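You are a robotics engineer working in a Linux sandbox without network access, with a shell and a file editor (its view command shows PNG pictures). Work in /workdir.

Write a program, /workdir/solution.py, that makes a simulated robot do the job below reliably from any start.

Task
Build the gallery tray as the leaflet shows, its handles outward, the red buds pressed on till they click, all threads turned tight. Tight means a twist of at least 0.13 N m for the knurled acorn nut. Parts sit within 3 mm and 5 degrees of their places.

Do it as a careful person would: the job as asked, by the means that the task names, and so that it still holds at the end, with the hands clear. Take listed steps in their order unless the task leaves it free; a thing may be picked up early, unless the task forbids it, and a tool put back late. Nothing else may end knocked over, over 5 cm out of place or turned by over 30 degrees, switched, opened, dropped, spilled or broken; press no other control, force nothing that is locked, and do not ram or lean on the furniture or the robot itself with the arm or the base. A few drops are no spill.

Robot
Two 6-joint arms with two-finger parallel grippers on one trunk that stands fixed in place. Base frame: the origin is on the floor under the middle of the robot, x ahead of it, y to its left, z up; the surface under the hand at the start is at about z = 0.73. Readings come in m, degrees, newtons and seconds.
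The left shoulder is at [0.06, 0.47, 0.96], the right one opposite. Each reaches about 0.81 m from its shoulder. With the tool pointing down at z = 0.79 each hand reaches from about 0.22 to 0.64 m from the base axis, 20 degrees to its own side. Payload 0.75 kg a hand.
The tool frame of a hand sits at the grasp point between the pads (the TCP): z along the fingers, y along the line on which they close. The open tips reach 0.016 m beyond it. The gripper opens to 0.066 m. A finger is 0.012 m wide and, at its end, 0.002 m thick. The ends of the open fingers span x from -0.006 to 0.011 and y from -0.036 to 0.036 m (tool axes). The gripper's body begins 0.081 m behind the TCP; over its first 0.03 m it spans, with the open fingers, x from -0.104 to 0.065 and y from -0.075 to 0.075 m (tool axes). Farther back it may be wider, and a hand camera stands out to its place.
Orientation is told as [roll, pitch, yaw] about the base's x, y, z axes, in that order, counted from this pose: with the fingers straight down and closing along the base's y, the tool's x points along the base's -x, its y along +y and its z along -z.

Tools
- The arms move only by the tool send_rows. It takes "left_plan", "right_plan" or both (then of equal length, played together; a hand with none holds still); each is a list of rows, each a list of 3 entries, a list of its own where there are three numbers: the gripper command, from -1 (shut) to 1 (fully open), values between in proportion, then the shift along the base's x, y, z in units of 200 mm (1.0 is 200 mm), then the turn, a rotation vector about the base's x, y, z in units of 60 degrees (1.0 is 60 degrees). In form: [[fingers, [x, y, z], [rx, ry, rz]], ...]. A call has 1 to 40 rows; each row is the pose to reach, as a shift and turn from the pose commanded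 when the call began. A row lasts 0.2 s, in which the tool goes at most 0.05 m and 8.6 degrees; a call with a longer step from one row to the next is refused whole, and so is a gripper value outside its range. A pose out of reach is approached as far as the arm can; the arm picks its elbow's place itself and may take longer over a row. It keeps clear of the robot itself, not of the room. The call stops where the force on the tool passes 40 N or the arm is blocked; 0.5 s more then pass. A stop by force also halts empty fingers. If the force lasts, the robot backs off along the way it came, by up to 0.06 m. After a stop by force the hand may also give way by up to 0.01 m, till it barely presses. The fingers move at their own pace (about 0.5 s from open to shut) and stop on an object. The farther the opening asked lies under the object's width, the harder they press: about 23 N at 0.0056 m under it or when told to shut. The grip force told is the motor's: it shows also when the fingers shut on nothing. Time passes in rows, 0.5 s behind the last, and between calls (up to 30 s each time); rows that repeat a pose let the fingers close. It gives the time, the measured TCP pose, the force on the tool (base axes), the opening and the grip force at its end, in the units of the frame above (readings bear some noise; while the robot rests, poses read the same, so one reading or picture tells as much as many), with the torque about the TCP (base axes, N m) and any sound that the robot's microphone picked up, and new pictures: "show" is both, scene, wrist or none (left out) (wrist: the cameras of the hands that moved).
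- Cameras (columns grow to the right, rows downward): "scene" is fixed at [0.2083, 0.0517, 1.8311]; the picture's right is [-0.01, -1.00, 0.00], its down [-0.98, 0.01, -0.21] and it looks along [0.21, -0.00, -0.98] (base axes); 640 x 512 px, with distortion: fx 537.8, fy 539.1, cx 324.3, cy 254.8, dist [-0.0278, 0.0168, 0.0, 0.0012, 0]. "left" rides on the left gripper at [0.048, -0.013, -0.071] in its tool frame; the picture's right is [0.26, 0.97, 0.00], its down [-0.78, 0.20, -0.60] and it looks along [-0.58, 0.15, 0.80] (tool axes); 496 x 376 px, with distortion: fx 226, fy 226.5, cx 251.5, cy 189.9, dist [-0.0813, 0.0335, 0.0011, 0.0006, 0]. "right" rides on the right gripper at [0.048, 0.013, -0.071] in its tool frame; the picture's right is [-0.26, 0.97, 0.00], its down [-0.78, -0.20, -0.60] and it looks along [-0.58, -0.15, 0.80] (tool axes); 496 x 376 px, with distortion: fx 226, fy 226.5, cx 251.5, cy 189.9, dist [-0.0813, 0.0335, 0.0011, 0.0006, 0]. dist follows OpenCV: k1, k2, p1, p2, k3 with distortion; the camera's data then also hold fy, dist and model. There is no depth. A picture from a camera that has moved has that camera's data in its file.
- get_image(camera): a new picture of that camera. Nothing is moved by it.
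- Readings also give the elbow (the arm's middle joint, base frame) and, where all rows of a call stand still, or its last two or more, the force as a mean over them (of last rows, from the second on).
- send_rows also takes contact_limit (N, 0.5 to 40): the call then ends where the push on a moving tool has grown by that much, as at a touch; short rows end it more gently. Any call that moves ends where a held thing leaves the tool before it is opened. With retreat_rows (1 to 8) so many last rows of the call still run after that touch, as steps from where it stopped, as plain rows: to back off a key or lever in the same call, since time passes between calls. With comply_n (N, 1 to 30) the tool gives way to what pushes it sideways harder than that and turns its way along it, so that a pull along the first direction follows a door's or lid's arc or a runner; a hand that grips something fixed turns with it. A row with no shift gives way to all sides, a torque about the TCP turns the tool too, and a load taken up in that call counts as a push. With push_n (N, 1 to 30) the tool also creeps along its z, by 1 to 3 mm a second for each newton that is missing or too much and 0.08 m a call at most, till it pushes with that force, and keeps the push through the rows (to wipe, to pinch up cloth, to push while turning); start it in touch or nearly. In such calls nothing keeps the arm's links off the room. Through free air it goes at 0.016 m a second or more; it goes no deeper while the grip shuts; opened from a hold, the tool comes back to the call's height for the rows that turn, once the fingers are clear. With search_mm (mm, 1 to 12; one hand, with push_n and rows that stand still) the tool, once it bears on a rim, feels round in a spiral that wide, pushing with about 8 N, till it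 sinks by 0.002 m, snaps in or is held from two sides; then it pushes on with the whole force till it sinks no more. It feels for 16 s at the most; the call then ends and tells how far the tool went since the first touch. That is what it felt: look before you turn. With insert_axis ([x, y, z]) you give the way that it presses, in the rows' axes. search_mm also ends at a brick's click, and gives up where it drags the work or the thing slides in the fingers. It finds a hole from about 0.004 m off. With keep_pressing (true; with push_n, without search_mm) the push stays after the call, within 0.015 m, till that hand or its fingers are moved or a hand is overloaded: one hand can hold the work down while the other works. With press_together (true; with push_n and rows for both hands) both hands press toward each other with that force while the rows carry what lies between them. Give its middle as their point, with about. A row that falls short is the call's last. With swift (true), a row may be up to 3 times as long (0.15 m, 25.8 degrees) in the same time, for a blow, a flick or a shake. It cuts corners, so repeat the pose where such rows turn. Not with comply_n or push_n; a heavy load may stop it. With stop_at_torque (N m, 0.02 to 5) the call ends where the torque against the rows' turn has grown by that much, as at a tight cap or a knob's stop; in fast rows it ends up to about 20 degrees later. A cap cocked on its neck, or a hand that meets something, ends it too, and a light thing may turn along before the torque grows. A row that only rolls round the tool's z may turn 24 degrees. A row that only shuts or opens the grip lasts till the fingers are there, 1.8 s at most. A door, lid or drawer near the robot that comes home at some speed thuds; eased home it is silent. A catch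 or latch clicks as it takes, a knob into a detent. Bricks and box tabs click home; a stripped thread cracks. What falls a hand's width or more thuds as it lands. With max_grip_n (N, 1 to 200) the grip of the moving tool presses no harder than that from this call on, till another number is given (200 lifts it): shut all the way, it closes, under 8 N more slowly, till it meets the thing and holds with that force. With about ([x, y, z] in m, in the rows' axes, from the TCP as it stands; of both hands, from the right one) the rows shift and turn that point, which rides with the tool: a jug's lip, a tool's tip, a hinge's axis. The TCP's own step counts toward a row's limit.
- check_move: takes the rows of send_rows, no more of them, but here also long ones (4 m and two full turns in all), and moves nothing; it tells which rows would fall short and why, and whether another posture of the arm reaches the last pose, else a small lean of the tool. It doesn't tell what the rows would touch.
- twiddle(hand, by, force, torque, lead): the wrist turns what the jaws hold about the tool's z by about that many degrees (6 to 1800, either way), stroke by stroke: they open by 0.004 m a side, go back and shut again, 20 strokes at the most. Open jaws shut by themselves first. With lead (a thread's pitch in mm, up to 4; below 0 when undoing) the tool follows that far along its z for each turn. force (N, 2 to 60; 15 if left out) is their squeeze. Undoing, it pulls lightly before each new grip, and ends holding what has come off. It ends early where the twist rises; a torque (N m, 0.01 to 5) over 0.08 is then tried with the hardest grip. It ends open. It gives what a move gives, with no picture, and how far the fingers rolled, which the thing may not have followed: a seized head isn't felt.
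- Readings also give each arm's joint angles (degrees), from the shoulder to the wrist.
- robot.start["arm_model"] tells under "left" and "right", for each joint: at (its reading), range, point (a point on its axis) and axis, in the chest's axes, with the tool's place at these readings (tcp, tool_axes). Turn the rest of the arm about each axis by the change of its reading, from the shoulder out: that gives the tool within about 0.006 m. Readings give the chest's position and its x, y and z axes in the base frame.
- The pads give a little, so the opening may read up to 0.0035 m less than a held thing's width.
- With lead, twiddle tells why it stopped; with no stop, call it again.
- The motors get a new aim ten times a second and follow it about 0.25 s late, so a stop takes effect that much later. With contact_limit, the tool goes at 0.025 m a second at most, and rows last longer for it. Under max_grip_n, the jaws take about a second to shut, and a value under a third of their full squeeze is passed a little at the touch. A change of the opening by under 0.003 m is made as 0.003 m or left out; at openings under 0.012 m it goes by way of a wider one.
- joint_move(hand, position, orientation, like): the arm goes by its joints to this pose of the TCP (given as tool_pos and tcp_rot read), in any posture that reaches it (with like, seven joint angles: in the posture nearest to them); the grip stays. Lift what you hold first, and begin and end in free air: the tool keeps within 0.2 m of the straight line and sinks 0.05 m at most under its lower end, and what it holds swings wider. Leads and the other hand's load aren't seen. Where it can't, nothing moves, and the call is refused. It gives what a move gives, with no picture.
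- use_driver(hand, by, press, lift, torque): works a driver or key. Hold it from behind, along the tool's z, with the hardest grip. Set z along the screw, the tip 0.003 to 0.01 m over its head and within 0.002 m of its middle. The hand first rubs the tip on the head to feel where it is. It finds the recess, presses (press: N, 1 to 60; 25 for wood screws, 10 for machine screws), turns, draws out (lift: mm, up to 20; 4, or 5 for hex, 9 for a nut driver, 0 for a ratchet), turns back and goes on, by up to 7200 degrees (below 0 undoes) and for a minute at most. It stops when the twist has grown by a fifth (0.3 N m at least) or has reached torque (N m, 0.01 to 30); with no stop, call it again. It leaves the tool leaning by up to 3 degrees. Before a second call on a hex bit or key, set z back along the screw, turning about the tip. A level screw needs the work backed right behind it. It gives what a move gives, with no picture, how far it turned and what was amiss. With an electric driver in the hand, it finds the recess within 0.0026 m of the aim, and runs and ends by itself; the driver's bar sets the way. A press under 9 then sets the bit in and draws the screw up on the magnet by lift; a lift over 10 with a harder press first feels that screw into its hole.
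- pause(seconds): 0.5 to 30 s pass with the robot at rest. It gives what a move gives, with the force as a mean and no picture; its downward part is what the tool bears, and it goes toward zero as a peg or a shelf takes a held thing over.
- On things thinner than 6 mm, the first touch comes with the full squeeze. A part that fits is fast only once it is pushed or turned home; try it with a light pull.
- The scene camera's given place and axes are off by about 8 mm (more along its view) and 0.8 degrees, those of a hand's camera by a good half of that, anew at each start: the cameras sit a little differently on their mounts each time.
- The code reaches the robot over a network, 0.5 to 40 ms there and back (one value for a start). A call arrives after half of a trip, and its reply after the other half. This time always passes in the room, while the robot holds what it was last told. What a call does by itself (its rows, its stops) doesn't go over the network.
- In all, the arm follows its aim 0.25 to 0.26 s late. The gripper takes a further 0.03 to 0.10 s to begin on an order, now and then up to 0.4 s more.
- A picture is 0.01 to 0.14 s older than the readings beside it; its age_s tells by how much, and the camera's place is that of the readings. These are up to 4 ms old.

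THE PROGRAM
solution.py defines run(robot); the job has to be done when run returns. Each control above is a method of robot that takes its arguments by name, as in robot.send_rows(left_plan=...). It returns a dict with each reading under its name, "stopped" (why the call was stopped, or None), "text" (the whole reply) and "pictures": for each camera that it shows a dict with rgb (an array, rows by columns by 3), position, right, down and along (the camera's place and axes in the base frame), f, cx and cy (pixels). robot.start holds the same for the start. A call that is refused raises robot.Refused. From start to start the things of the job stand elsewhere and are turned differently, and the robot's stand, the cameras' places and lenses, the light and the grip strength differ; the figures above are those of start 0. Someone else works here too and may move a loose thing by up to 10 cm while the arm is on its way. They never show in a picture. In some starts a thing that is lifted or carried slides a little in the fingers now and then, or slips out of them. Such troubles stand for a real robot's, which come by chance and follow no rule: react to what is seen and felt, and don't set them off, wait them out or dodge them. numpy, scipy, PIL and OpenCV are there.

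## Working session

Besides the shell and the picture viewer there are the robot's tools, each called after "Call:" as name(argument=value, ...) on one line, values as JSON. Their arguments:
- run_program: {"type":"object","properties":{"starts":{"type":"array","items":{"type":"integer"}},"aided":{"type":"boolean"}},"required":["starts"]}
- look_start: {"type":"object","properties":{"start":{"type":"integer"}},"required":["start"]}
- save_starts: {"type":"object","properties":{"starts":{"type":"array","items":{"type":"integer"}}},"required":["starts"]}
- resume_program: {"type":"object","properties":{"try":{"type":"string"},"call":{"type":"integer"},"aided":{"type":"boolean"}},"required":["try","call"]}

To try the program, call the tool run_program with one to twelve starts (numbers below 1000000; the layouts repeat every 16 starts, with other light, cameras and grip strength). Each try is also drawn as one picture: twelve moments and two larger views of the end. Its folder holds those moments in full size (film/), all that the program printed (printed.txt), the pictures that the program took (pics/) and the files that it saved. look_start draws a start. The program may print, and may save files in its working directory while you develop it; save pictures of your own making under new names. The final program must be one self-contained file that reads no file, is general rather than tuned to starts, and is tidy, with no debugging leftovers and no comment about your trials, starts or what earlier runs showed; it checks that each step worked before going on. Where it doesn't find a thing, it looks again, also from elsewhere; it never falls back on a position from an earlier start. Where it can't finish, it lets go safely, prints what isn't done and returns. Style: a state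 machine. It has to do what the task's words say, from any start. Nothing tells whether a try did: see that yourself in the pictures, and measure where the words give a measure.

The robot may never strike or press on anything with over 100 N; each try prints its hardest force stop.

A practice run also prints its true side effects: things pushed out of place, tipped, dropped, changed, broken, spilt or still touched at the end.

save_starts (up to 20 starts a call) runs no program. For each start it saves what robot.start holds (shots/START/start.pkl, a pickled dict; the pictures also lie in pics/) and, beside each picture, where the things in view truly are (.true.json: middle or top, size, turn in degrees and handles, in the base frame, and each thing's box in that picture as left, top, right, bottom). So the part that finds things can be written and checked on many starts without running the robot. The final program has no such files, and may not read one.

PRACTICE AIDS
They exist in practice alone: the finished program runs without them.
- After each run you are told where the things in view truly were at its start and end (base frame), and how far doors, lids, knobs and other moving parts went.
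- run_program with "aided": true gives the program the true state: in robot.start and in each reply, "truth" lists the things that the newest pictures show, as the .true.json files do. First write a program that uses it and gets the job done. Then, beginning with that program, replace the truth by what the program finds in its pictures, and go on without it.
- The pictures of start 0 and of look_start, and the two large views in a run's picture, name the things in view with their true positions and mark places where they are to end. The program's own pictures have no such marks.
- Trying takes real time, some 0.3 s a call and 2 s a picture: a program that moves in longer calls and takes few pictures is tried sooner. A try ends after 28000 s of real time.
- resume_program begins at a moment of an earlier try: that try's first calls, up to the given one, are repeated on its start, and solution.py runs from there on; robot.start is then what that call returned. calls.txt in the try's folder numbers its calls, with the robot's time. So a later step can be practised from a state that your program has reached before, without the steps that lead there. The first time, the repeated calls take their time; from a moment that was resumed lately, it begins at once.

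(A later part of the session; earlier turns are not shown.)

```bash
cd /workdir; cat src/g_work.py
```

```text
# ---------------------------------------------------------------- handling

DROOP_PER_MM = 5.6
CARRYING_PACE = {'frame': .012, 'plate': .02, 'rail': .024}


class Worker:
    """What the hands do: look, fetch, put down, drag and mount. The left hand builds; the right one helps."""

    def __init__(self, robot):
        self.robot, self.world, self.segmenter = robot, World(), Segmenter()
        self.left, self.right = (Hand(robot, self.world, side) for side in ('left', 'right'))
        self.planner = Planner(self.world, self.left)
        self.views, self.parked, self.patches, self.unseen = [], set(), None, None
        self.subject, self.approach = None, None

    @property
    def frame(self):
        frames = self.world.known('frame')
        if not frames:
            raise Setback('the frame is not where it was')
        return frames[0]

    def blame(self):
        """Notes that the work on the last part went wrong, so that another part or another grip comes first."""
        if self.subject:
            self.subject.failures += 1
            self.subject.spurned += [] if self.approach is None else [self.approach]

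    def take_view(self, hand):
        reply = self.robot.get_image(camera=hand.side)
        picture = reply['pictures'][hand.side]
        hand.listen(reply)
        hand.read_camera(picture)
        return View(hand, picture, self.segmenter(picture['rgb']))

    def take_in(self, view):
        fits = self.world.observe(view)
        near = np.linalg.norm(self.patches - view.eye, axis=1) < .31
        self.unseen &= ~(near & view.shows(self.patches, 15) & (view.label_at(view.project(self.patches)) != FINGER))
        self.views = self.views[-7:] + [view]
        return fits

    def look(self, hand, *watchers):
        """Takes in a picture of each hand; what the first one holds may have slid since the last."""
        if hand.held:
            self.check_hold(hand)
            self.loosen_hold(hand, .3, (.5, .4, .15) if hand.held.kind in DROOP else (.4, 1, .4))
        return [self.take_in(self.take_view(each)) for each in (hand, *watchers)][0]

    def loosen_hold(self, hand, shift, turns):
        hand.held.loosen(doubt_about(hand.R, hand.held.p - hand.p - hand.R @ TIP, (shift, shift / 3, shift), turns))

    def check_hold(self, hand):
        if hand.opening < max(hand.hold - 5.5 * MM, .4 * hand.hold):
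            raise Setback(f'the {hand.held.kind} slipped out of the fingers')

    def look_from(self, hand, pose):
        self.use(hand)
        if not hand.held:
            hand.set_grip(WIDE_OPEN)
        self.travel(hand, *pose)
        return self.look(hand)

    def survey(self):
        """Looks over the table with both hands, and learns the arms' errors from what they see."""
        views = []
        for hand in self.world.hands:
            hand.command(DOWN, np.array([.33, .04 - hand.sign * .3, .98]))
        for hand in (self.right, self.left):
            self.use(hand)
            hand.set_grip(WIDE_OPEN)
            for x, y, z, yaw, pitch in ((.45, .1, .96, -25, 18), (.32, .06, .92, -20, 0), (.43, .22, .93, 5, 0),
                                        (.5, .24, .93, -80, 0), (.33, .36, .93, -5, 0), (.47, .36, .95, 65, 8)):
                R = rot_z(-hand.sign * yaw * DEG) @ rot_y(-pitch * DEG) @ DOWN
                hand.go((R, np.array([x, -hand.sign * y + .04, z]), .04, False))
                views.append(self.take_view(hand))
        with self.world.looking_back():
            if not self.world.calibrate(views):
                raise Setback('the mat is nowhere to be seen')
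            self.patches = self.planner.mat_grid(*(BOARD + [.08, .06]), .025)
            self.unseen = np.ones(len(self.patches), bool)
            for view in views:
                self.take_in(view)

    def search(self, found, near, sight=-UP):
        """Looks at one unseen patch of the table after another, from near on, till found() holds."""
        while self.unseen.any() and not found():
            open_ = self.patches[self.unseen]
            first = open_[np.linalg.norm(open_ - near, axis=1).argmin()]
            target = open_[np.linalg.norm(open_ - first, axis=1) < .09].mean(0)
            self.unseen &= np.linalg.norm(self.patches - first, axis=1) > .03
            for hand in sorted(self.world.hands, key=lambda h: norm(h.shoulder - target) + .1 * (h in self.parked)):
                pose = self.planner.viewpoint(hand, target, .23, self.skyline(), sight)
                if pose:
                    self.look_from(hand, pose)
                    with self.world.looking_back():
                        self.world.locate_missing(self.views, LARGE[:3])
                    break
        return found()

    def find(self, kind):
        """The loose parts of a kind; if none is known, the table is searched, twice over and from two sides."""
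        for sight in (-UP, unit(np.array([-.4, .3, -1]))):
            if not self.world.loose(kind):
                self.unseen[:], self.views = True, []
                near = self.world.last_seen.get(kind, self.world.mat.p)
                self.search(lambda: bool(self.world.loose(kind)), near, sight)
        if not self.world.loose(kind):
            raise Stuck(f'no loose {kind} is to be found')
        return self.world.loose(kind)

    def skyline(self):
        """The height above which things can be carried."""
        tops = [t.cloud()[:, 2].max() for t in self.world.things if t.parent not in self.world.hands]
        return max(tops + [MAT_TOP + (.035 if self.world.known('frame') else .08)]) + .018

    def cruising_height(self, hand, R):
        """The tool's height for passing over everything; a handle that is held by its end may swing down."""
        own = gripper_corners(WIDE_OPEN)
        if hand.held:
            own = np.r_[own, CLOUDS[hand.held.kind] @ hand.held.own_R.T + hand.held.own_p]
        depth = -(own @ R[2]).min()
        if hand.held and hand.held.kind == 'handle' and abs((hand.held.own_p - TIP) @ hand.held.own_R[:, 1]) > .025:
            depth = .1
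        return self.skyline() + depth + .01 * hand.laden

    def close_to(self, hand, R, p, distance, angle):
        return norm((p - hand.p)[:2]) < distance and norm(turn_of(R @ hand.R.T)) < angle * DEG

    def travel(self, hand, R, p):
        """Goes up, over everything and down to a pose."""
        pace, legs = CARRYING_PACE.get(hand.held and hand.held.kind, .04), []
        if not self.close_to(hand, R, p, .022, 22):
            high = max(self.cruising_height(hand, hand.R), self.cruising_height(hand, R))
            for _ in range(2 * (pace < .04)):
                if hand.p[2] < high - 8 * MM:
                    hand.go((*hand.above(*hand.pose(), high), .5 * pace))
                    self.check_hold(hand)
            if hand.held and hand.held.kind in MIDDLE and hand.held.middle[2] < MAT_TOP + .03:
                legs += [(hand.R, place, .5 * pace) for place in self.planner.way_in(hand)]
            start = legs[-1][1] if legs else hand.p
            if start[2] < high - 3 * MM:
                legs.append((*hand.above(hand.R, start, high), .75 * pace))
            legs.append((R, np.r_[p[:2], max(high, p[2])], pace, False))
        if not legs or legs[-1][1][2] > p[2]:
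            legs.append((R, p, .65 * pace))
        hand.go(*legs)

    def park(self, hand):
        if hand not in self.parked:
            self.travel(hand, DOWN, np.array([.31, .04 - hand.sign * .42, .95]))
            self.parked.add(hand)

    def use(self, hand):
        self.park(self.left if hand is self.right else self.right)
        self.parked.discard(hand)

    def post_watcher(self):
        """Sets the right hand where it sees the frame slantwise, clear of the left one and of what that holds."""
        R, p = self.frame.pose()
        sweep = np.concatenate([p + footprint('plate') @ R.T + z * UP for z in (.08, .12, .16, .2)])
        sweep = np.r_[sweep, sweep[-len(sweep) // 2:] - [.13, 0, -.05], BODY_FACE @ self.left.R.T + self.left.p]
        for distance in (.26, .3, .35, .4, .46):
            pose = self.planner.viewpoint(self.right, p + .06 * UP, distance, self.skyline(),
                                          unit(np.array([.35, .7, -.55])), sweep)
            if pose:
                self.right.set_grip(WIDE_OPEN)
                self.travel(self.right, *pose)
                self.parked.discard(self.right)
                return [self.right]
        return []

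    def look_at(self, thing, count):
        """Looks at a thing, from another side for each count; returns its fit."""
        for hand in sorted(self.world.hands, key=lambda h: norm(h.shoulder - thing.p) + .2 * (h in self.parked)):
            pose = self.planner.viewpoint(hand, thing.middle, .18, self.skyline(), unit(level(2 * count) / 3 - UP))
            if pose:
                return self.look_from(hand, pose).get(thing)
        return None

    def look_again(self, thing, count):
        (thing.parent or thing).loosen(doubt(2, 2, 8, 8) if thing.kind in RADIUS else doubt(3, 3, 2, 1.5))
        return self.look_at(thing, count)

    def grasp(self, thing, hands, grips, goals):
        """Goes to a thing, looks at it from close by and shuts the fingers on it; returns thing, hand and grip."""
        looked, misfits = None, 0
        for _ in range(7):
            plan = self.planner.best_pick(thing, hands, grips(thing), goals(thing))
            self.subject, self.approach = thing, plan and plan[2].R
            if not plan:
                self.look_again(thing, thing.failures)
                raise Setback(f'there is no way to take the {thing.kind}')
            _, hand, grip = plan
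            cloud = thing.cloud()
            top = cloud[np.linalg.norm((cloud - grip.pad)[:, :2], axis=1) < .045, 2].max()
            above = grip.p + grip.entry + UP * max(.025, top + .012 - (grip.p + grip.R @ TIP)[2])
            hand.set_grip(grip.width)
            if hand is looked and self.close_to(hand, grip.R, above, 7 * MM, 17):
                break
            self.use(hand)
            self.travel(hand, grip.R, above)
            fit = self.look(hand).get(thing)
            looked, root = hand, thing.parent or thing
            if not root.lost and not (fit and fit.taken):
                misfits += 1
                fit = self.look_again(thing, misfits)
                if misfits > 2 or misfits > 1 and not (fit and fit.taken):
                    self.world.forget(root)
                looked = None
            if root.lost:
                near = [t for t in self.world.loose(thing.kind) if norm(t.p - thing.p) < .04]
                if not near:
                    raise Setback(f'the {thing.kind} is not where it was')
                thing, looked = near[0], looked if misfits < 2 else hand
        else:
            raise Setback(f'the {thing.kind} cannot be made out')
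        hand.settle(grip.R, np.r_[above[:2], min(above[2], hand.p[2])], 2 * MM, 1)
        hover = grip.p + UP * (2 if grip.entry.any() else 5) * MM
        hand.go(*((grip.R, place, .012) for place in [hover + grip.entry] * bool(grip.entry.any()) + [hover]))
        hand.settle(grip.R, hover, 3 * MM, 1)
        hand.line_up(((grip.pad - grip.p) @ grip.R)[None], grip.pad[None], (.7 if thing.kind == 'nut' else 1.1) * MM)
        height = grip.p[2] - 1.5 * MM * (thing.kind == 'plate')
        hand.sink(height, firmly=True)
        if hand.p[2] > height + 1.2 * MM:
            hand.relax()
        hand.work_fingers(None)
        hand.hold = grip.hold
        if not max(grip.hold - 4.5 * MM, .45 * grip.hold) < hand.opening < grip.hold + 3.5 * MM:
            thing.loosen(doubt(3, 1, 5, 10) if thing.kind in RADIUS else doubt(3, 1, .5, 2))
            hand.work_fingers(grip.width)
            hand.go((grip.R, hover + grip.entry, .008), touching=True)
            raise Setback(f'the fingers did not close on the {thing.kind}')
        return thing, hand, grip

    def pick(self, thing, hands, mounting, goals):
        """Takes a thing and lifts it; returns the hand that holds it."""
        thing, hand, grip = self.grasp(thing, hands, lambda t: self.planner.grips(t, mounting), goals)
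        R, p = hand.pose()
        squared = swing(grip.closing, R[:, 1])
        pad = grip.pad - R[:, 1] * ((grip.pad - p) @ R[:, 1])
        pose = squared @ thing.R, pad + squared @ (thing.p - grip.pad)
        hand.held, hand.taken_from, hand.picked_at = thing, thing.pose(), (R, p)
        turns = (1, 3, 3) if thing.kind in RADIUS else (4 if thing.kind == 'plate' else 2.5, 2, 1)

        def hold(degrees):
            own_R, own_p = drooped(*pose, pad, degrees)
            own_R, own_p, lever = R.T @ own_R, (own_p - p) @ R, (own_p - pad) @ R
            spread = doubt_about(hand.R, hand.R @ lever, (.9, .25, .9), turns)
            thing.put(hand.R @ own_R, hand.p + hand.R @ own_p, spread, hand)

        expected = np.mean(DROOP.get(thing.kind, 0))
        hold(expected)
        if thing.kind in DROOP:
            hand.change_load(True)
            relief = turn(unit(np.cross(UP, pose[1] - pad)) * (LEANS[thing.kind][0] - expected) * DEG)
            R, p = relief @ R, pad + relief @ (p - pad)
            nearer = self.planner.haul(hand, pose[1]) * (thing.kind == 'frame')
            if nearer.any():
                hand.go((R, p + .02 * UP, .006), (R, p + nearer + .032 * UP, .005), touching=True)
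                self.loosen_hold(hand, .5, (2, 2, 6))
            hand.go((*hand.above(R, p + nearer, p[2] + .05), .006))
            if thing.kind == 'plate':
                hold(np.clip((hand.opening / MM - 2.3) * DROOP_PER_MM, 0, 26))
            self.look(hand)
            return hand
        if grip.entry.any():
            hand.go((R, p + 2 * MM * UP + grip.entry, .005), touching=True)
        shift = self.planner.way_out(hand)
        if shift.any():
            hand.go((R, hand.p + 1 * MM * UP + 1.2 * shift, .005), touching=True)
        return hand

    def let_go(self, hand, spare, rise):
        """Opens the fingers by spare, leaves the thing where it is and rises; from a handle, along the fingers."""
        thing, hand.held = hand.held, None
        if thing:
            thing.put(*thing.pose(), doubt(1.5, 1.5, 4, 4) if thing.kind in RADIUS else doubt(2, 2.5, 1.5, 1))
        hand.work_fingers(min(hand.opening + spare, WIDE_OPEN))
        if thing and thing.kind in DROOP:
            hand.change_load(False)
        closing = hand.R[:, 1] * bool(thing and thing.kind == 'handle')
        clear = hand.p + rise * unit(UP - closing * closing[2])
        hand.go((*hand.above(hand.R, clear, clear[2]), .015))

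    def place_for(self, hand, preference):
        """The tool's pose, the held thing's and the fingers' spare opening for putting it down; None if nowhere."""
        thing, obstacles = hand.held, self.planner.obstacles(hand.held)
        back = Goals(hand.taken_from[:1], hand.taken_from[1:], [0], spare=6 * MM)
        for goals in (self.planner.free_places(thing, preference), back):
            _, R, p, index = self.planner.best_goal(hand, thing.own_R, thing.own_p, hand.opening, goals, hand.joints,
                                                    obstacles)
            if R is not None:
                return R, p, goals.Rs[index], goals.ps[index], goals.spare
        return None

    def put_down(self, hand, preference):
        thing, place = hand.held, None
        for attempt in range(4):
            place = self.place_for(hand, preference) or place
            if not place:
                raise Setback(f'there is no place for the {thing.kind}')
            R, p, resting_R, resting_p, spare = place
            if attempt and self.close_to(hand, R, p, .022, 22):
                break
            self.travel(hand, R, p + UP * (.04 if thing.kind in DROOP else .022))
            self.look(hand)
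        hand.settle(R, np.r_[p[:2], hand.p[2]], 3 * MM, 1)
        hand.go((R, p + 4 * MM * UP, .01))
        hand.go((R, p - UP * {'frame': 12, 'plate': 7, 'rail': 5}.get(thing.kind, 2) * MM, .003), touching=True)
        self.check_hold(hand)
        middle = thing.middle
        self.let_go(hand, spare, .06 if thing.kind == 'frame' else .035)
        if thing.kind in RADIUS and abs(resting_R[2, 2]) > .8:
            thing.put(np.eye(3), np.r_[middle[:2], self.world.floor_at(middle)], doubt(2.5, .5, 2, 2))
        else:
            thing.put(resting_R, np.r_[thing.p[:2], resting_p[2]], doubt(3, 1, 3, 3))
            self.look(hand)

    def transfer(self, things, preference):
        """Moves the one of these things that is moved most easily to a better place, standing up if it can be.

        If none can be taken, what lies right beside one is moved instead.
        """
        def goals(thing):
            return self.planner.free_places(thing, preference)

        def easiest(choice):
            hands, planner = self.world.hands, self.planner
            plans = [planner.best_pick(t, hands, planner.grips(t, False), goals(t)) for t in choice]
            costs = [(plan[0] if plan else 100) + t.failures for plan, t in zip(plans, choice)]
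            return choice[np.argmin(costs)], any(plans)

        thing, possible = easiest(things)
        if not possible and thing.failures and self.planner.neighbours(thing):
            thing = easiest(self.planner.neighbours(thing))[0]
            preference = self.planner.handy(thing.kind)
        self.put_down(self.pick(thing, self.world.hands, False, goals), preference)

    def drag(self, plate, R, p):
        """Draws the frame, by the rim of the plate on it, to this pose."""
        frame, shift = self.frame, (p - self.frame.p) * [1, 1, 0]
        pinch = max(PINCHES['plate'], key=lambda entry: unit(plate.R @ (np.array(entry[0]) * [1, 1, 0])) @ shift)
        _, hand, _ = self.grasp(plate, [self.left], lambda t: self.planner.large_grips(t, [pinch], (0, 15, 30)),
                                lambda t: None)
        turned = swing(frame.R[:, 0], R[:, 0] * np.sign(R[:, 0] @ frame.R[:, 0]))
        tool, start = turned @ hand.R, hand.p + 1.5 * MM * UP
        way = (p + turned @ (start - frame.p) - start) * [1, 1, 0]
        out = unit(turned @ plate.R @ (np.array(pinch[0]) * [1, 1, 0]))
        for part in (.4, .7, 1) if norm(way) > .08 else (1,):
            before = hand.p
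            hand.go((tool, start + way - (1 - part) * out * (way @ out), .012), touching=True)
            origin = frame.p + (hand.p - before) * [1, 1, 0]
            frame.put(frame.R, origin, doubt_about(np.eye(3), origin - hand.p, (2, 2, .5), (.3, .3, 4)))
            self.look(hand)
            if hand.opening < 1 * MM or frame.lost:
                break
        hand.relax()
        self.let_go(hand, 10 * MM, .06)
        frame.loosen(doubt(2, .3, .2, 1.5))
        self.inspect(frame.p, 2)

    def inspect(self, target, count):
        """Looks down on a place on the tray from several sides."""
        for angle in (-100, 20, 140)[:count]:
            pose = self.planner.viewpoint(self.left, target + .03 * UP, .22, self.skyline(),
                                          unit(.4 * level(angle * DEG) - UP))
            if pose:
                self.look_from(self.left, pose)

    def mount(self, seats):
        """Brings the part in the left hand over the studs of one of these seats and down on to it."""
        hand, thing, goals = self.left, self.left.held, self.planner.seat_goals(self.frame, seats)
        _, R, _, index = self.planner.best_goal(hand, thing.own_R, thing.own_p, hand.opening, goals, hand.joints,
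                                                self.planner.obstacles(thing))
        if R is None:
            raise Setback(f'the {thing.kind} cannot be brought to its seat')
        fitting = Fitting(self, goals.seats[index], self.frame.R.T @ goals.Rs[index])
        if not fitting.engage():
            fitting.seat.failures += 1
            raise Setback(f'the {thing.kind} does not go on')
        hand.caught = True
        return fitting

    def attach(self, thing, seat):
        """From now on the thing rides on the frame."""
        frame = self.frame
        R = max((frame.R @ R for R in seat.turns), key=lambda R: R[:, 0] @ thing.R[:, 0])
        spread = doubt(.4, .3, *(1, 1) if thing.kind in RADIUS else (.1, .4 if thing.kind == 'handle' else .15))
        if thing.kind in LARGE:
            frame.loosen(doubt(norm((frame.p + frame.R @ seat.p - thing.p)[:2]) / MM, 0, 0, .3))
        thing.put(R, frame.p + frame.R @ seat.p, spread, frame)
        seat.part, thing.failures = thing, 0

    def seated(self, thing, seat):
        """Whether a large part is seen to lie on its seat."""
        holes = (seat.holes @ thing.R.T + thing.p - self.frame.p) @ self.frame.R
        misses = [holes - seat.holes @ R.T - seat.p for R in seat.turns]
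        return any((abs(miss + 2 * MM * UP) < np.array([6, 6, 7]) * MM).all() for miss in misses)

    def free_hands(self):
        """After a setback: puts down what is held, or lets go of it where it is, and rises."""
        for hand in self.world.hands:
            if hand in self.parked:
                continue
            thing = hand.held
            try:
                if thing and not hand.caught and (thing.kind not in ('nut', 'bud') or hand.comes_free()):
                    self.check_hold(hand)
                    hand.go((*hand.above(*hand.pose(), max(hand.p[2], self.cruising_height(hand, hand.R))), .012))
                    if thing.kind in RADIUS and not self.world.known('frame'):
                        self.find('frame')
                    self.put_down(hand, self.planner.handy(thing.kind))
            except Setback:
                self.lower(hand)
            hand.caught = False
            self.let_go(hand, 7 * MM, np.clip(.9 - hand.p[2], .005, .07))

    def lower(self, hand):
        """Brings what the hand still holds down to whatever lies under it. What has fallen is forgotten, and what
        has turned in the fingers is taken back to where it was picked up."""
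        thing = hand.held
        if not thing:
            return
        try:
            self.check_hold(hand)
            drop = (thing.cloud()[:, 2] - self.world.floor_at(thing.cloud())).min()
        except Setback:
            self.world.forget(thing)
            hand.held, (R, p) = None, hand.picked_at
            if thing.kind in DROOP:
                hand.change_load(False)
            if thing.kind != 'frame':
                if thing.kind in DROOP or hand.opening < 2 * MM or hand.caught:
                    return
                self.travel(hand, R, np.r_[p[:2], self.skyline() + .06])
            drop = hand.p[2] - p[2] - 3 * MM
        R, p = hand.pose()
        for depth in np.linspace(0, drop, int(max(drop, 0) / .01) + 2)[1:] if drop > 0 else ():
            hand.go((R, p - depth * UP, .006), touching=True)
            if hand.p[2] - p[2] + depth > 6 * MM:
                break


class Fitting:
    """The left hand with a part over its seat. turn is the part's turn there, or the tool's with a round part."""

    def __init__(self, worker, seat, turn_):
        self.worker, self.hand, self.thing, self.seat, self.turn = worker, worker.left, worker.left.held, seat, turn_
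        self.watchers, self.round = [], seat.kind in RADIUS

    def aim(self, gap):
        """The tool's pose with the part's underside this far (mm) above the studs' tops."""
        R, p = self.worker.frame.pose()
        tool = R @ self.turn if self.round else R @ self.turn @ self.thing.own_R.T
        if self.seat.kind in ('baluster', 'rosette'):
            axis = tool @ self.thing.own_R[:, 2]
            tool = turn(.7 * turn_of(swing(axis, R[:, 2] * np.sign(axis[2])))) @ tool
        return tool, p + R @ [*self.seat.p[:2], self.seat.top + gap * MM] - tool @ self.thing.own_p

    def tops(self):
        """The ends of the studs, one for each of the part's holes."""
        R, p = self.worker.frame.pose()
        studs = self.seat.holes @ self.turn.T + self.seat.p
        return p + np.c_[studs[:, :2], np.where(abs(studs[:, 0]) < .01, .0756, .078)] @ R.T

    def gaps(self):
        """For each hole how far (mm) it lies above the end of its stud."""
        return (self.seat.holes @ self.thing.R.T + self.thing.p - self.tops())[:, 2] / MM

    def look(self):
        self.worker.look(self.hand, *self.watchers)

    def centre(self, gap, tolerance, beside=0):
        """Hovers this far (mm) above the studs, where the shoulder will bring the holes down on them, or beside."""
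        R, p = self.aim(gap)
        self.hand.go((R, p + beside, .008))
        self.hand.settle(R, p + beside, 3 * MM, 2)
        self.hand.line_up(self.seat.holes @ self.thing.own_R.T + self.thing.own_p, self.tops() + beside, tolerance * MM)

    def sink(self, gap):
        self.hand.sink(self.aim(gap)[1][2])

    def engage(self):
        """Gets the part's holes over the studs' ends; returns whether it did."""
        for attempt in range(5):
            self.worker.travel(self.hand, *self.aim(28))
            if self.thing.kind in DROOP and not self.watchers:
                self.watchers = self.worker.post_watcher()
            self.look()
            for gap in (12,) if self.round else (20, 12, 7):
                self.hand.go((*self.aim(gap), .01))
                self.look()
            if self.round and abs(self.thing.own_R[2, 2]) < np.cos(12 * DEG):
                raise Setback(f'the {self.thing.kind} has turned in the fingers')
            if self.seat.kind in ('nut', 'bud'):
                if self.feel_in(attempt) or not self.hand.comes_free():
                    return True
            elif self.slip_on(attempt):
                return True
            else:
                self.hand.go((self.hand.R, self.hand.p + .012 * UP, .008), touching=True)
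            self.worker.loosen_hold(self.hand, .8, (2, 2, .5))
            self.worker.frame.loosen(doubt(.5, 0, 0, .2))
        return False

    def slip_on(self, attempt):
        """Lowers a part that the studs pass through; later attempts aim a little to one side after another."""
        beside = 1.1 * MM * level((90 * attempt + 45 * self.seat.failures) * DEG) * (attempt > 0)
        self.centre(4 if self.round else 5, .5 if self.round else .7, beside)
        self.sink(-7 if self.round else -9)
        for wiggled in (False, True):
            if wiggled:
                R, p = self.aim(0)
                self.hand.wiggle(R, p + beside, (2.6 + .3 * attempt) * MM, 7 * MM, 0 if self.round else .9 * DEG)
            if not self.round:
                self.worker.loosen_hold(self.hand, .5, (2, 1, .3))
                self.look()
            if self.gaps().max() < (-3.8 if self.round else -2.5):
                return True
        return False

    def height(self):
        return self.hand.chain(self.hand.joints)[1][2] / MM

    def feel_in(self, attempt):
        """Lowers a cap: it is on when it clicks, or sinks deeper than where it bore on the stud beside its hole.

        A nut that sinks deeper than its thread would let it has slid off the stud.
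        """
        self.centre(4, 1, self.aim(0)[0][:, 1] * 3.5 * MM * (-1) ** attempt)
        self.sink(-5)
        bearing, top = self.height(), self.gaps()[0]

        def on():
            return self.height() < bearing - 1.2 or self.seat.kind == 'bud' and self.hand.clicks > 0

        if not on():
            self.centre(top + 3.5, .4)
            self.sink(top - 6)
        if not on():
            self.hand.wiggle(*self.aim(0), (2.2 + .4 * attempt) * MM, 5 * MM)
        return on() and (self.seat.kind == 'bud' or self.height() > bearing - 5.3)

    def push_home(self):
        """Slides the part down the studs to its seat."""
        depth = (self.seat.p[2] - self.seat.top) / MM
        for gap in np.r_[np.linspace(self.gaps().mean(), depth + 4, 2 + int(-depth / 18))[1:], depth - 2.5]:
            self.hand.go((*self.aim(gap), .007), touching=True)
            if self.gaps().min() > gap + 5.5:
                self.hand.wiggle(*self.aim(gap), 1.8 * MM, 7 * MM)
                if self.gaps().min() > gap + 7:
                    break
```

```bash
cd /workdir; cat mk/o23.txt | cut -c1-250 | head -40; sed -n 1,200p mock.py | head -150
```

```text
# 23
Setback in step "draw": the fingers did not close on the plate.
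  (call 98)
Setback in step "draw": a pose is out of reach.
  (call 107)
Setback in step "draw": a pose is out of reach.
  (call 115)
Setback in step "draw": the fingers did not close on the plate.
  (call 126)
Giving up: the step "baluster" does not work out.
  (call 737)
Not done: 5 x baluster, 1 x rail, 2 x handle, 4 x nut, 2 x rosette, 2 x bud
state baluster calls 740 sim 782s real 150s cpu 147s setbacks 5
['baluster', 'baluster', 'baluster', 'baluster', 'baluster', 'rail', 'handle', 'handle', 'rosette', 'rosette', 'nut', 'nut', 'nut', 'bud', 'bud', 'nut']
"""kinematic stand-in for the simulator"""
import dev,core,sys,os,pickle,types
from dev import *
from scipy.spatial import cKDTree
MOUNT={s:(camera_pose(dict(right=[.26*g,.97,0],down=[-.78,.2*g,-.6],along=[-.58,.15*g,.8],position=[0,0,0]))[0],np.array([.048,-.013*g,-.071])) for s,g in(('left',1),('right',-1))}
class Seg:
    def __call__(s,rgb):
        L=rgb[...,0];o=np.zeros((188,248,23),'f4')
        for c in np.unique(L): o[...,c]=9*cv2.GaussianBlur(cv2.resize((L==c).astype('f4'),(248,188),interpolation=cv2.INTER_AREA),(0,0),.4)
        return o-np.arange(23,dtype='f4')*1e-4
core.Segmenter=Seg
class Obj:
    def __init__(s,kind,R,p): s.kind,s.R,s.p,s.by,s.on,s.turned,s.snap=kind,R,p,None,None,0,False
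    def cloud(s): return CLOUDS[s.kind]@s.R.T+s.p
class Arm:
    chain,inverse=Hand.chain,Hand.inverse
class Mock:
    Refused=type('Refused',(Exception,),{})
    def __init__(s,n,seed=0):
        s.rng=np.random.default_rng(seed);O=pickle.load(open('/workdir/v/off.pkl','rb'));s.T=[Obj(*x) for x in pickle.load(open('/workdir/v/lay.pkl','rb'))[n]];s.A={};s.t=0;s.told=set();s.heard='';s.weak=(n+seed)%3/2
        for h,g in(('left',-1),('right',1)):
            a=s.A[h]=Arm();a.side,a.sign,a.shoulder=h,g,np.array([.06,-g*.47,.96]);a.off,a.he=O[16+(n+seed)%16,h];a.cmd=DOWN,np.array([.35,-g*.16,1.]);a.q=a.inverse(*a.cmd);a.op=.066;a.held=None;a.tw=0
        s.start=dict(s.reply(),pictures={h:s.picture(h) for h in s.A})
    def dump(s): return s.T,s.A,s.t
    def true(s,a): R,p=a.chain(a.q+a.off[:6])[:2];return R,p+a.off[6:]
    def reply(s,stop=None):
        r=dict(t=s.t,stopped=stop,text=s.heard);s.heard=''
        for h,a in s.A.items():
            R,p=a.chain(a.q)[:2];r.update({h+'_tool_pos':p.round(4),h+'_tcp_rot':Rotation.from_matrix(R@DOWN).as_euler('xyz',degrees=True).round(1),h+'_force':[0,0,0],h+'_wrist_torque':-R[:,2]*a.tw,h+'_opening':a.op,h+'_joint angles':np.insert(a.q/DEG,2,0).round(1)})
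        return r
    def picture(s,h):
        a=s.A[h];R,p=a.chain(a.q)[:2];Rc,pc=R@MOUNT[h][0],p+R@MOUNT[h][1];pic=dict(position=pc,right=Rc[:,0],down=Rc[:,1],along=Rc[:,2],f=226.,fy=226.5,cx=251.5,cy=189.9,dist=np.array([-.0813,.0335,.0011,.0006,0]))
        if not hasattr(s,'rays'):
            v=types.SimpleNamespace(focal=[226,226.5],centre=[251.5,189.9],lens=pic['dist'],R=np.eye(3));y,x=np.mgrid[:376,:496];s.rays=View.rays(v,np.c_[x.ravel(),y.ravel()])
        R,p=s.true(a);M=[(o.kind,o.R,o.p) for o in s.T]+[('finger+',R,p+R[:,1]*a.op/2),('finger-',R,p-R[:,1]*a.op/2)]
        L=cast(M,p+R@a.he[1],s.rays@(R@a.he[0]).T)[1].reshape(376,496).astype('u1');return dict(pic,rgb=np.dstack([L,L*11,L*50]))
    def get_image(s,camera):
        s.t+=.3;return dict(pictures={camera:s.picture(camera)},truth=[dict(name=NAME[o.kind],centre=o.p+o.R@((CLOUDS[o.kind].min(0)+CLOUDS[o.kind].max(0))/2),tilt=tilt_of(o.R)/DEG) for o in s.T[1:]])
    def joint_move(s,hand,position,orientation,like):
        a=s.A[hand];a.cmd=Rotation.from_euler('xyz',orientation,degrees=True).as_matrix()@DOWN,np.array(position);q=a.inverse(*a.cmd);a.sag=np.array([0,.15,-.1,0,.1,0])*DEG;sag,play=Hand.slackness(a,q);a.q=np.clip(a.q,q+sag-play*.92,q+sag+play*.92);s.t+=1;return s.reply()
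    def get(s,k): return next(o for o in s.T if o.kind==k)
    def say(s,key,*a):
        if key not in s.told: s.told.add(key);dev.PX.log('MOCK',*a);print('  MOCK',dev.PX.n,*a)
    def floor(s,p): m=s.T[0];return np.where((abs((p-m.p)@m.R)[...,:2]<BOARD).all(-1),.74,.73)
    def stack(s,k):
        return 22+sum({'plate':2.2,'baluster':29.9,'rail':8,'handle':8,'rosette':8}.get(o.kind,0) for o in s.T if o.on is not None and k in o.on and not o.by)
    def studs(s,o):
        F=s.get('frame');H={'plate':STUDS,'rail':STUDS,'handle':[(0,45),(0,-45)]}.get(o.kind,[(0,0)]);H=np.c_[H,np.zeros(len(H))]*MM
        if o.kind in('baluster','rosette') and o.R[2,2]<0: H[:,2]=HEIGHT[o.kind]
        h=(H@o.R.T+o.p-F.p)@F.R/MM;d=np.linalg.norm(h[:,None,:2]-np.array(STUDS),axis=2);return d.argmin(1),d.min(1),h[:,2]
    def block(s,a):
        """how far the held thing must be raised"""
        o=a.held
        if o.kind!='frame':
            k,d,z=s.studs(o);top=np.where(k<4,78,75.6)
            if o.on is None and d.max()<(8 if o.kind in RADIUS else 12):
                if (z>top-.1).all(): return 0
                if d.max()>1.1: return (top-z).max()*MM
                o.on=set(k);dev.PX.log('MOCK on',d.round(2))
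            if o.on is not None:
                if (z>top+1).all(): o.on=None;return 0
                low=max(s.stack(j) for j in k)
                if o.kind=='nut': low=76-min(o.turned/360,6)
                if o.kind=='bud' and not o.snap:
                    if z[0]<top[0]-14: o.snap=True;s.heard='heard: snap'
                    else: low=top[0]-3
                return max((low-z).max(),0)*MM
        c=o.cloud();return max((s.floor(c)-c[:,2]).max()-.0005,0)
    def carry(s,a):
        o=a.held;R,p=s.true(a);old=o.R,o.p;o.R,o.p=R@o.own[0],p+R@o.own[1]
        if o.kind in DROOP and o.droop<(full:=np.interp(s.weak,[0,1],DROOP[o.kind])*DEG):
            pad=p+R@TIP;want=np.clip((pad[2]-o.z0)/.15,0,full)
            if want>o.droop: S=turn(unit(np.cross(UP,o.p-pad))*(want-o.droop));o.droop=want;o.R,o.p=S@o.R,pad+S@(o.p-pad);o.own=R.T@o.R,(o.p-p)@R
            if o.kind=='plate': a.op=.0023+o.droop/DEG/5.6e3
    def fingers(s,a,g):
        want=(g+1)/2*.066;R,p=s.true(a)
        if a.held and want>a.op:
            o=a.held;a.held=o.by=None;F=s.get('frame')
            if o.on is not None:
                k,d,z=s.studs(o);on=o.on;o.on=None;low=max(s.stack(j) for j in k);o.on=on
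                if o.kind in('nut','bud'): low=z[0]
                if z.min()-low>6: s.say((id(o),'fall'),o.kind,'slides down',z.min()-low)
                if o.kind in RADIUS: o.R,o.p=F.R,F.p+F.R@[*STUDS[k[0]],low]*MM
                else: o.R=F.R if F.R[:,0]@o.R[:,0]>0 else F.R@rot_z(np.pi);o.p=F.p+F.R@[*np.mean([STUDS[j] for j in k],0),low]*MM
            elif not o.pinned:
                c=o.cloud();gap=(c[:,2]-s.floor(c)).min();mid=o.p+o.R[:,2]*HEIGHT.get(o.kind,0)/2;t=tilt_of(o.R)/DEG
                if gap>.006: s.say((id(o),'drop',dev.PX.n),o.kind,'DROPPED',gap)
                if o.kind in RADIUS and 35<t<145: z=unit(o.R[:,2]*[1,1,0]);o.R=swing(o.R[:,2],z)@o.R;o.p=np.r_[mid[:2],s.floor(mid)+RADIUS[o.kind]]-z*HEIGHT[o.kind]/2
                elif o.kind in RADIUS: o.R,o.p=np.eye(3),np.r_[mid[:2],s.floor(mid)]
                else: o.R=rot_z(heading(o.R[:,0]));o.p=np.r_[o.p[:2],s.floor(o.p)]
        if not a.held and want<a.op:
            for o in s.T[1:][::-1]:
                c=(o.cloud()-p)@R
                if o.kind=='plate': c=c[CLOUDS['plate'][:,2]>.003]
                c=c[(abs(c[:,0]-.004)<.008)&(abs(c[:,2]-.003)<.013)&(abs(c[:,1])<a.op/2)]
                if len(c) and np.ptp(c[:,1])>max(want,.0015):
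                    a.held,o.by,a.op=o,a.side,np.ptp(c[:,1])-.0003*(o.kind!='plate');o.pinned=o.on is not None;o.droop,o.z0=(np.arcsin(abs(R[:,1]@o.R[:,2])) if o.kind=='plate' else 0),(p+R@TIP)[2]
                    if not o.pinned: o.p=o.p-R[:,1]*(c[:,1].min()+c[:,1].max())/2
                    o.own=R.T@o.R,(o.p-p)@R;return
        if not a.held: a.op=want
    def send_rows(s,stop_at_torque=None,**k):
        (h,rows),=k.items();a=s.A[h[:-5]];R0,p0=a.cmd;stop=None
        if not 1<=len(rows)<=40: raise s.Refused('rows')
        P=[a.cmd]+[(turn(np.array(r[2])*60*DEG)@R0,p0+np.array(r[1])*.2) for r in rows]
        for (Ra,pa),(Rb,pb) in zip(P,P[1:]):
            w=turn_of(Ra.T@Rb)
            if norm(pa-pb)>.05 or norm(w)>(24 if norm(w[:2])<1e-3 and norm(pa-pb)<1e-5 else 8.6)*DEG: raise s.Refused(f'step {norm(pa-pb)} {w/DEG}')
        for r,(R,p) in zip(rows,P[1:]):
            s.t+=.2;a.cmd=R,p;s.fingers(a,r[0]);q=a.inverse(R,p);q[5]+=2*np.pi*np.round((a.q[5]-q[5])/2/np.pi)
            if np.isnan(q).any() or (q<LOWEST-11*DEG).any() or (q>HIGHEST+2.5*DEG).any(): s.say(('lim',dev.PX.n),'joint limit',q/DEG)
            if abs(q-a.q).max()>30*DEG: s.say(('jump',dev.PX.n),'joint jump',(q-a.q)/DEG,a.q/DEG)
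            a.sag=np.array([0,.15,-.1,0,.1,0])*DEG;sag,play=Hand.slackness(a,q);play*=.92;q=q+sag;old=s.true(a);q6=a.q[5];a.q=np.clip(a.q,q-play,q+play);o=a.held;a.tw=.1*np.sign(q6-a.q[5])
            if o and o.kind=='nut' and o.on is not None:
                o.turned+=(q6-a.q[5])/DEG;a.tw+=np.clip((o.turned-2160)*.009,0,.27)
                if o.pinned: F=s.get('frame');o.p=o.p+UP*((76-min(o.turned/360,6))*MM+F.p[2]-o.p[2])
                if stop_at_torque and a.tw>.1+stop_at_torque: stop='torque';a.cmd=a.chain(a.q)[:2];break
            if o and o.pinned and o.kind=='plate':
                R1,p1=s.true(a);S=rot_z(turn_of(R1@old[0].T)[2])
                for x in(o,s.get('frame')): x.R,x.p=S@x.R,(p1+S@(x.p-old[1]))*[1,1,0]+x.p[2]*UP
            elif o and not o.pinned:
                s.carry(a);up=s.block(a)
                if up>0: R1,p1=a.chain(a.q)[:2];q6=a.q[5];a.q=a.inverse(R1,p1+up*UP);a.q[5]=q6;s.carry(a)
            R1,p1=s.true(a);C=gripper_corners(a.op)@R1.T+p1
            if (C[:,2]-s.floor(C)).min()<-.002: s.say(('floor',dev.PX.n),'hand in floor',(C[:,2]-s.floor(C)).min())
            b=s.A['left' if a.side=='right' else 'right'];R2,p2=s.true(b)
            if norm(p1-R1[:,2]*.1-p2+R2[:,2]*.1)<.2: s.say(('arms',dev.PX.n),'hands close',norm(p1-R1[:,2]*.1-p2+R2[:,2]*.1))
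            for x in s.T[1:]:
                if x is o or norm(x.p-p1)>.35: continue
                c=x.cloud()[CLOUDS[x.kind][:,2]>.003*(x.kind=='plate')-1e-6];g=gripper_gap((c-p1)@R1,a.op)
                if g<-.001 and not(o and o.on is not None and x.kind=='frame' and g>(-.015 if o.kind=='plate' else -.003)): s.say(('hit',id(x),dev.PX.n),a.side,'hits',x.kind,round(g*1e3,1))
                if x.kind=='bud' and x.on is not None and not x.snap and g<-.004: x.snap=True;s.heard='heard: snap'
                if o and o.on is None and x.kind!='frame' and norm(x.p-o.p)<.3 and cKDTree(c).query(o.cloud(),distance_upper_bound=.0008)[0].min()<1: s.say(('hit2',id(x),dev.PX.n),o.kind,'touches',x.kind)
        s.t+=.5;return s.reply(stop)
if __name__=='__main__':
    cfg=json.loads(os.environ.get('CFG','{}'));cfg.setdefault('snap',0);cfg.setdefault('setbacks',6)
    for a in sys.argv[1:]:
        n=int(a);os.makedirs(f'/workdir/mk/{n}',exist_ok=True);os.chdir(f'/workdir/mk/{n}');print('#',n,flush=True);m=Mock(n%16+16,n//32)
        if cfg.get('resume'): m.T,m.A,m.t=pickle.load(open(cfg['resume'],'rb'))[1]
        else: os.system('rm -rf ck snap')
        if cfg.get('inject'): exec(cfg['inject'])
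        dev.run(m,cfg);print([o.kind for o in m.T[2:] if o.on is None or o.kind=='nut' and o.turned<2175 or o.kind=='bud' and not o.snap],flush=True)
```

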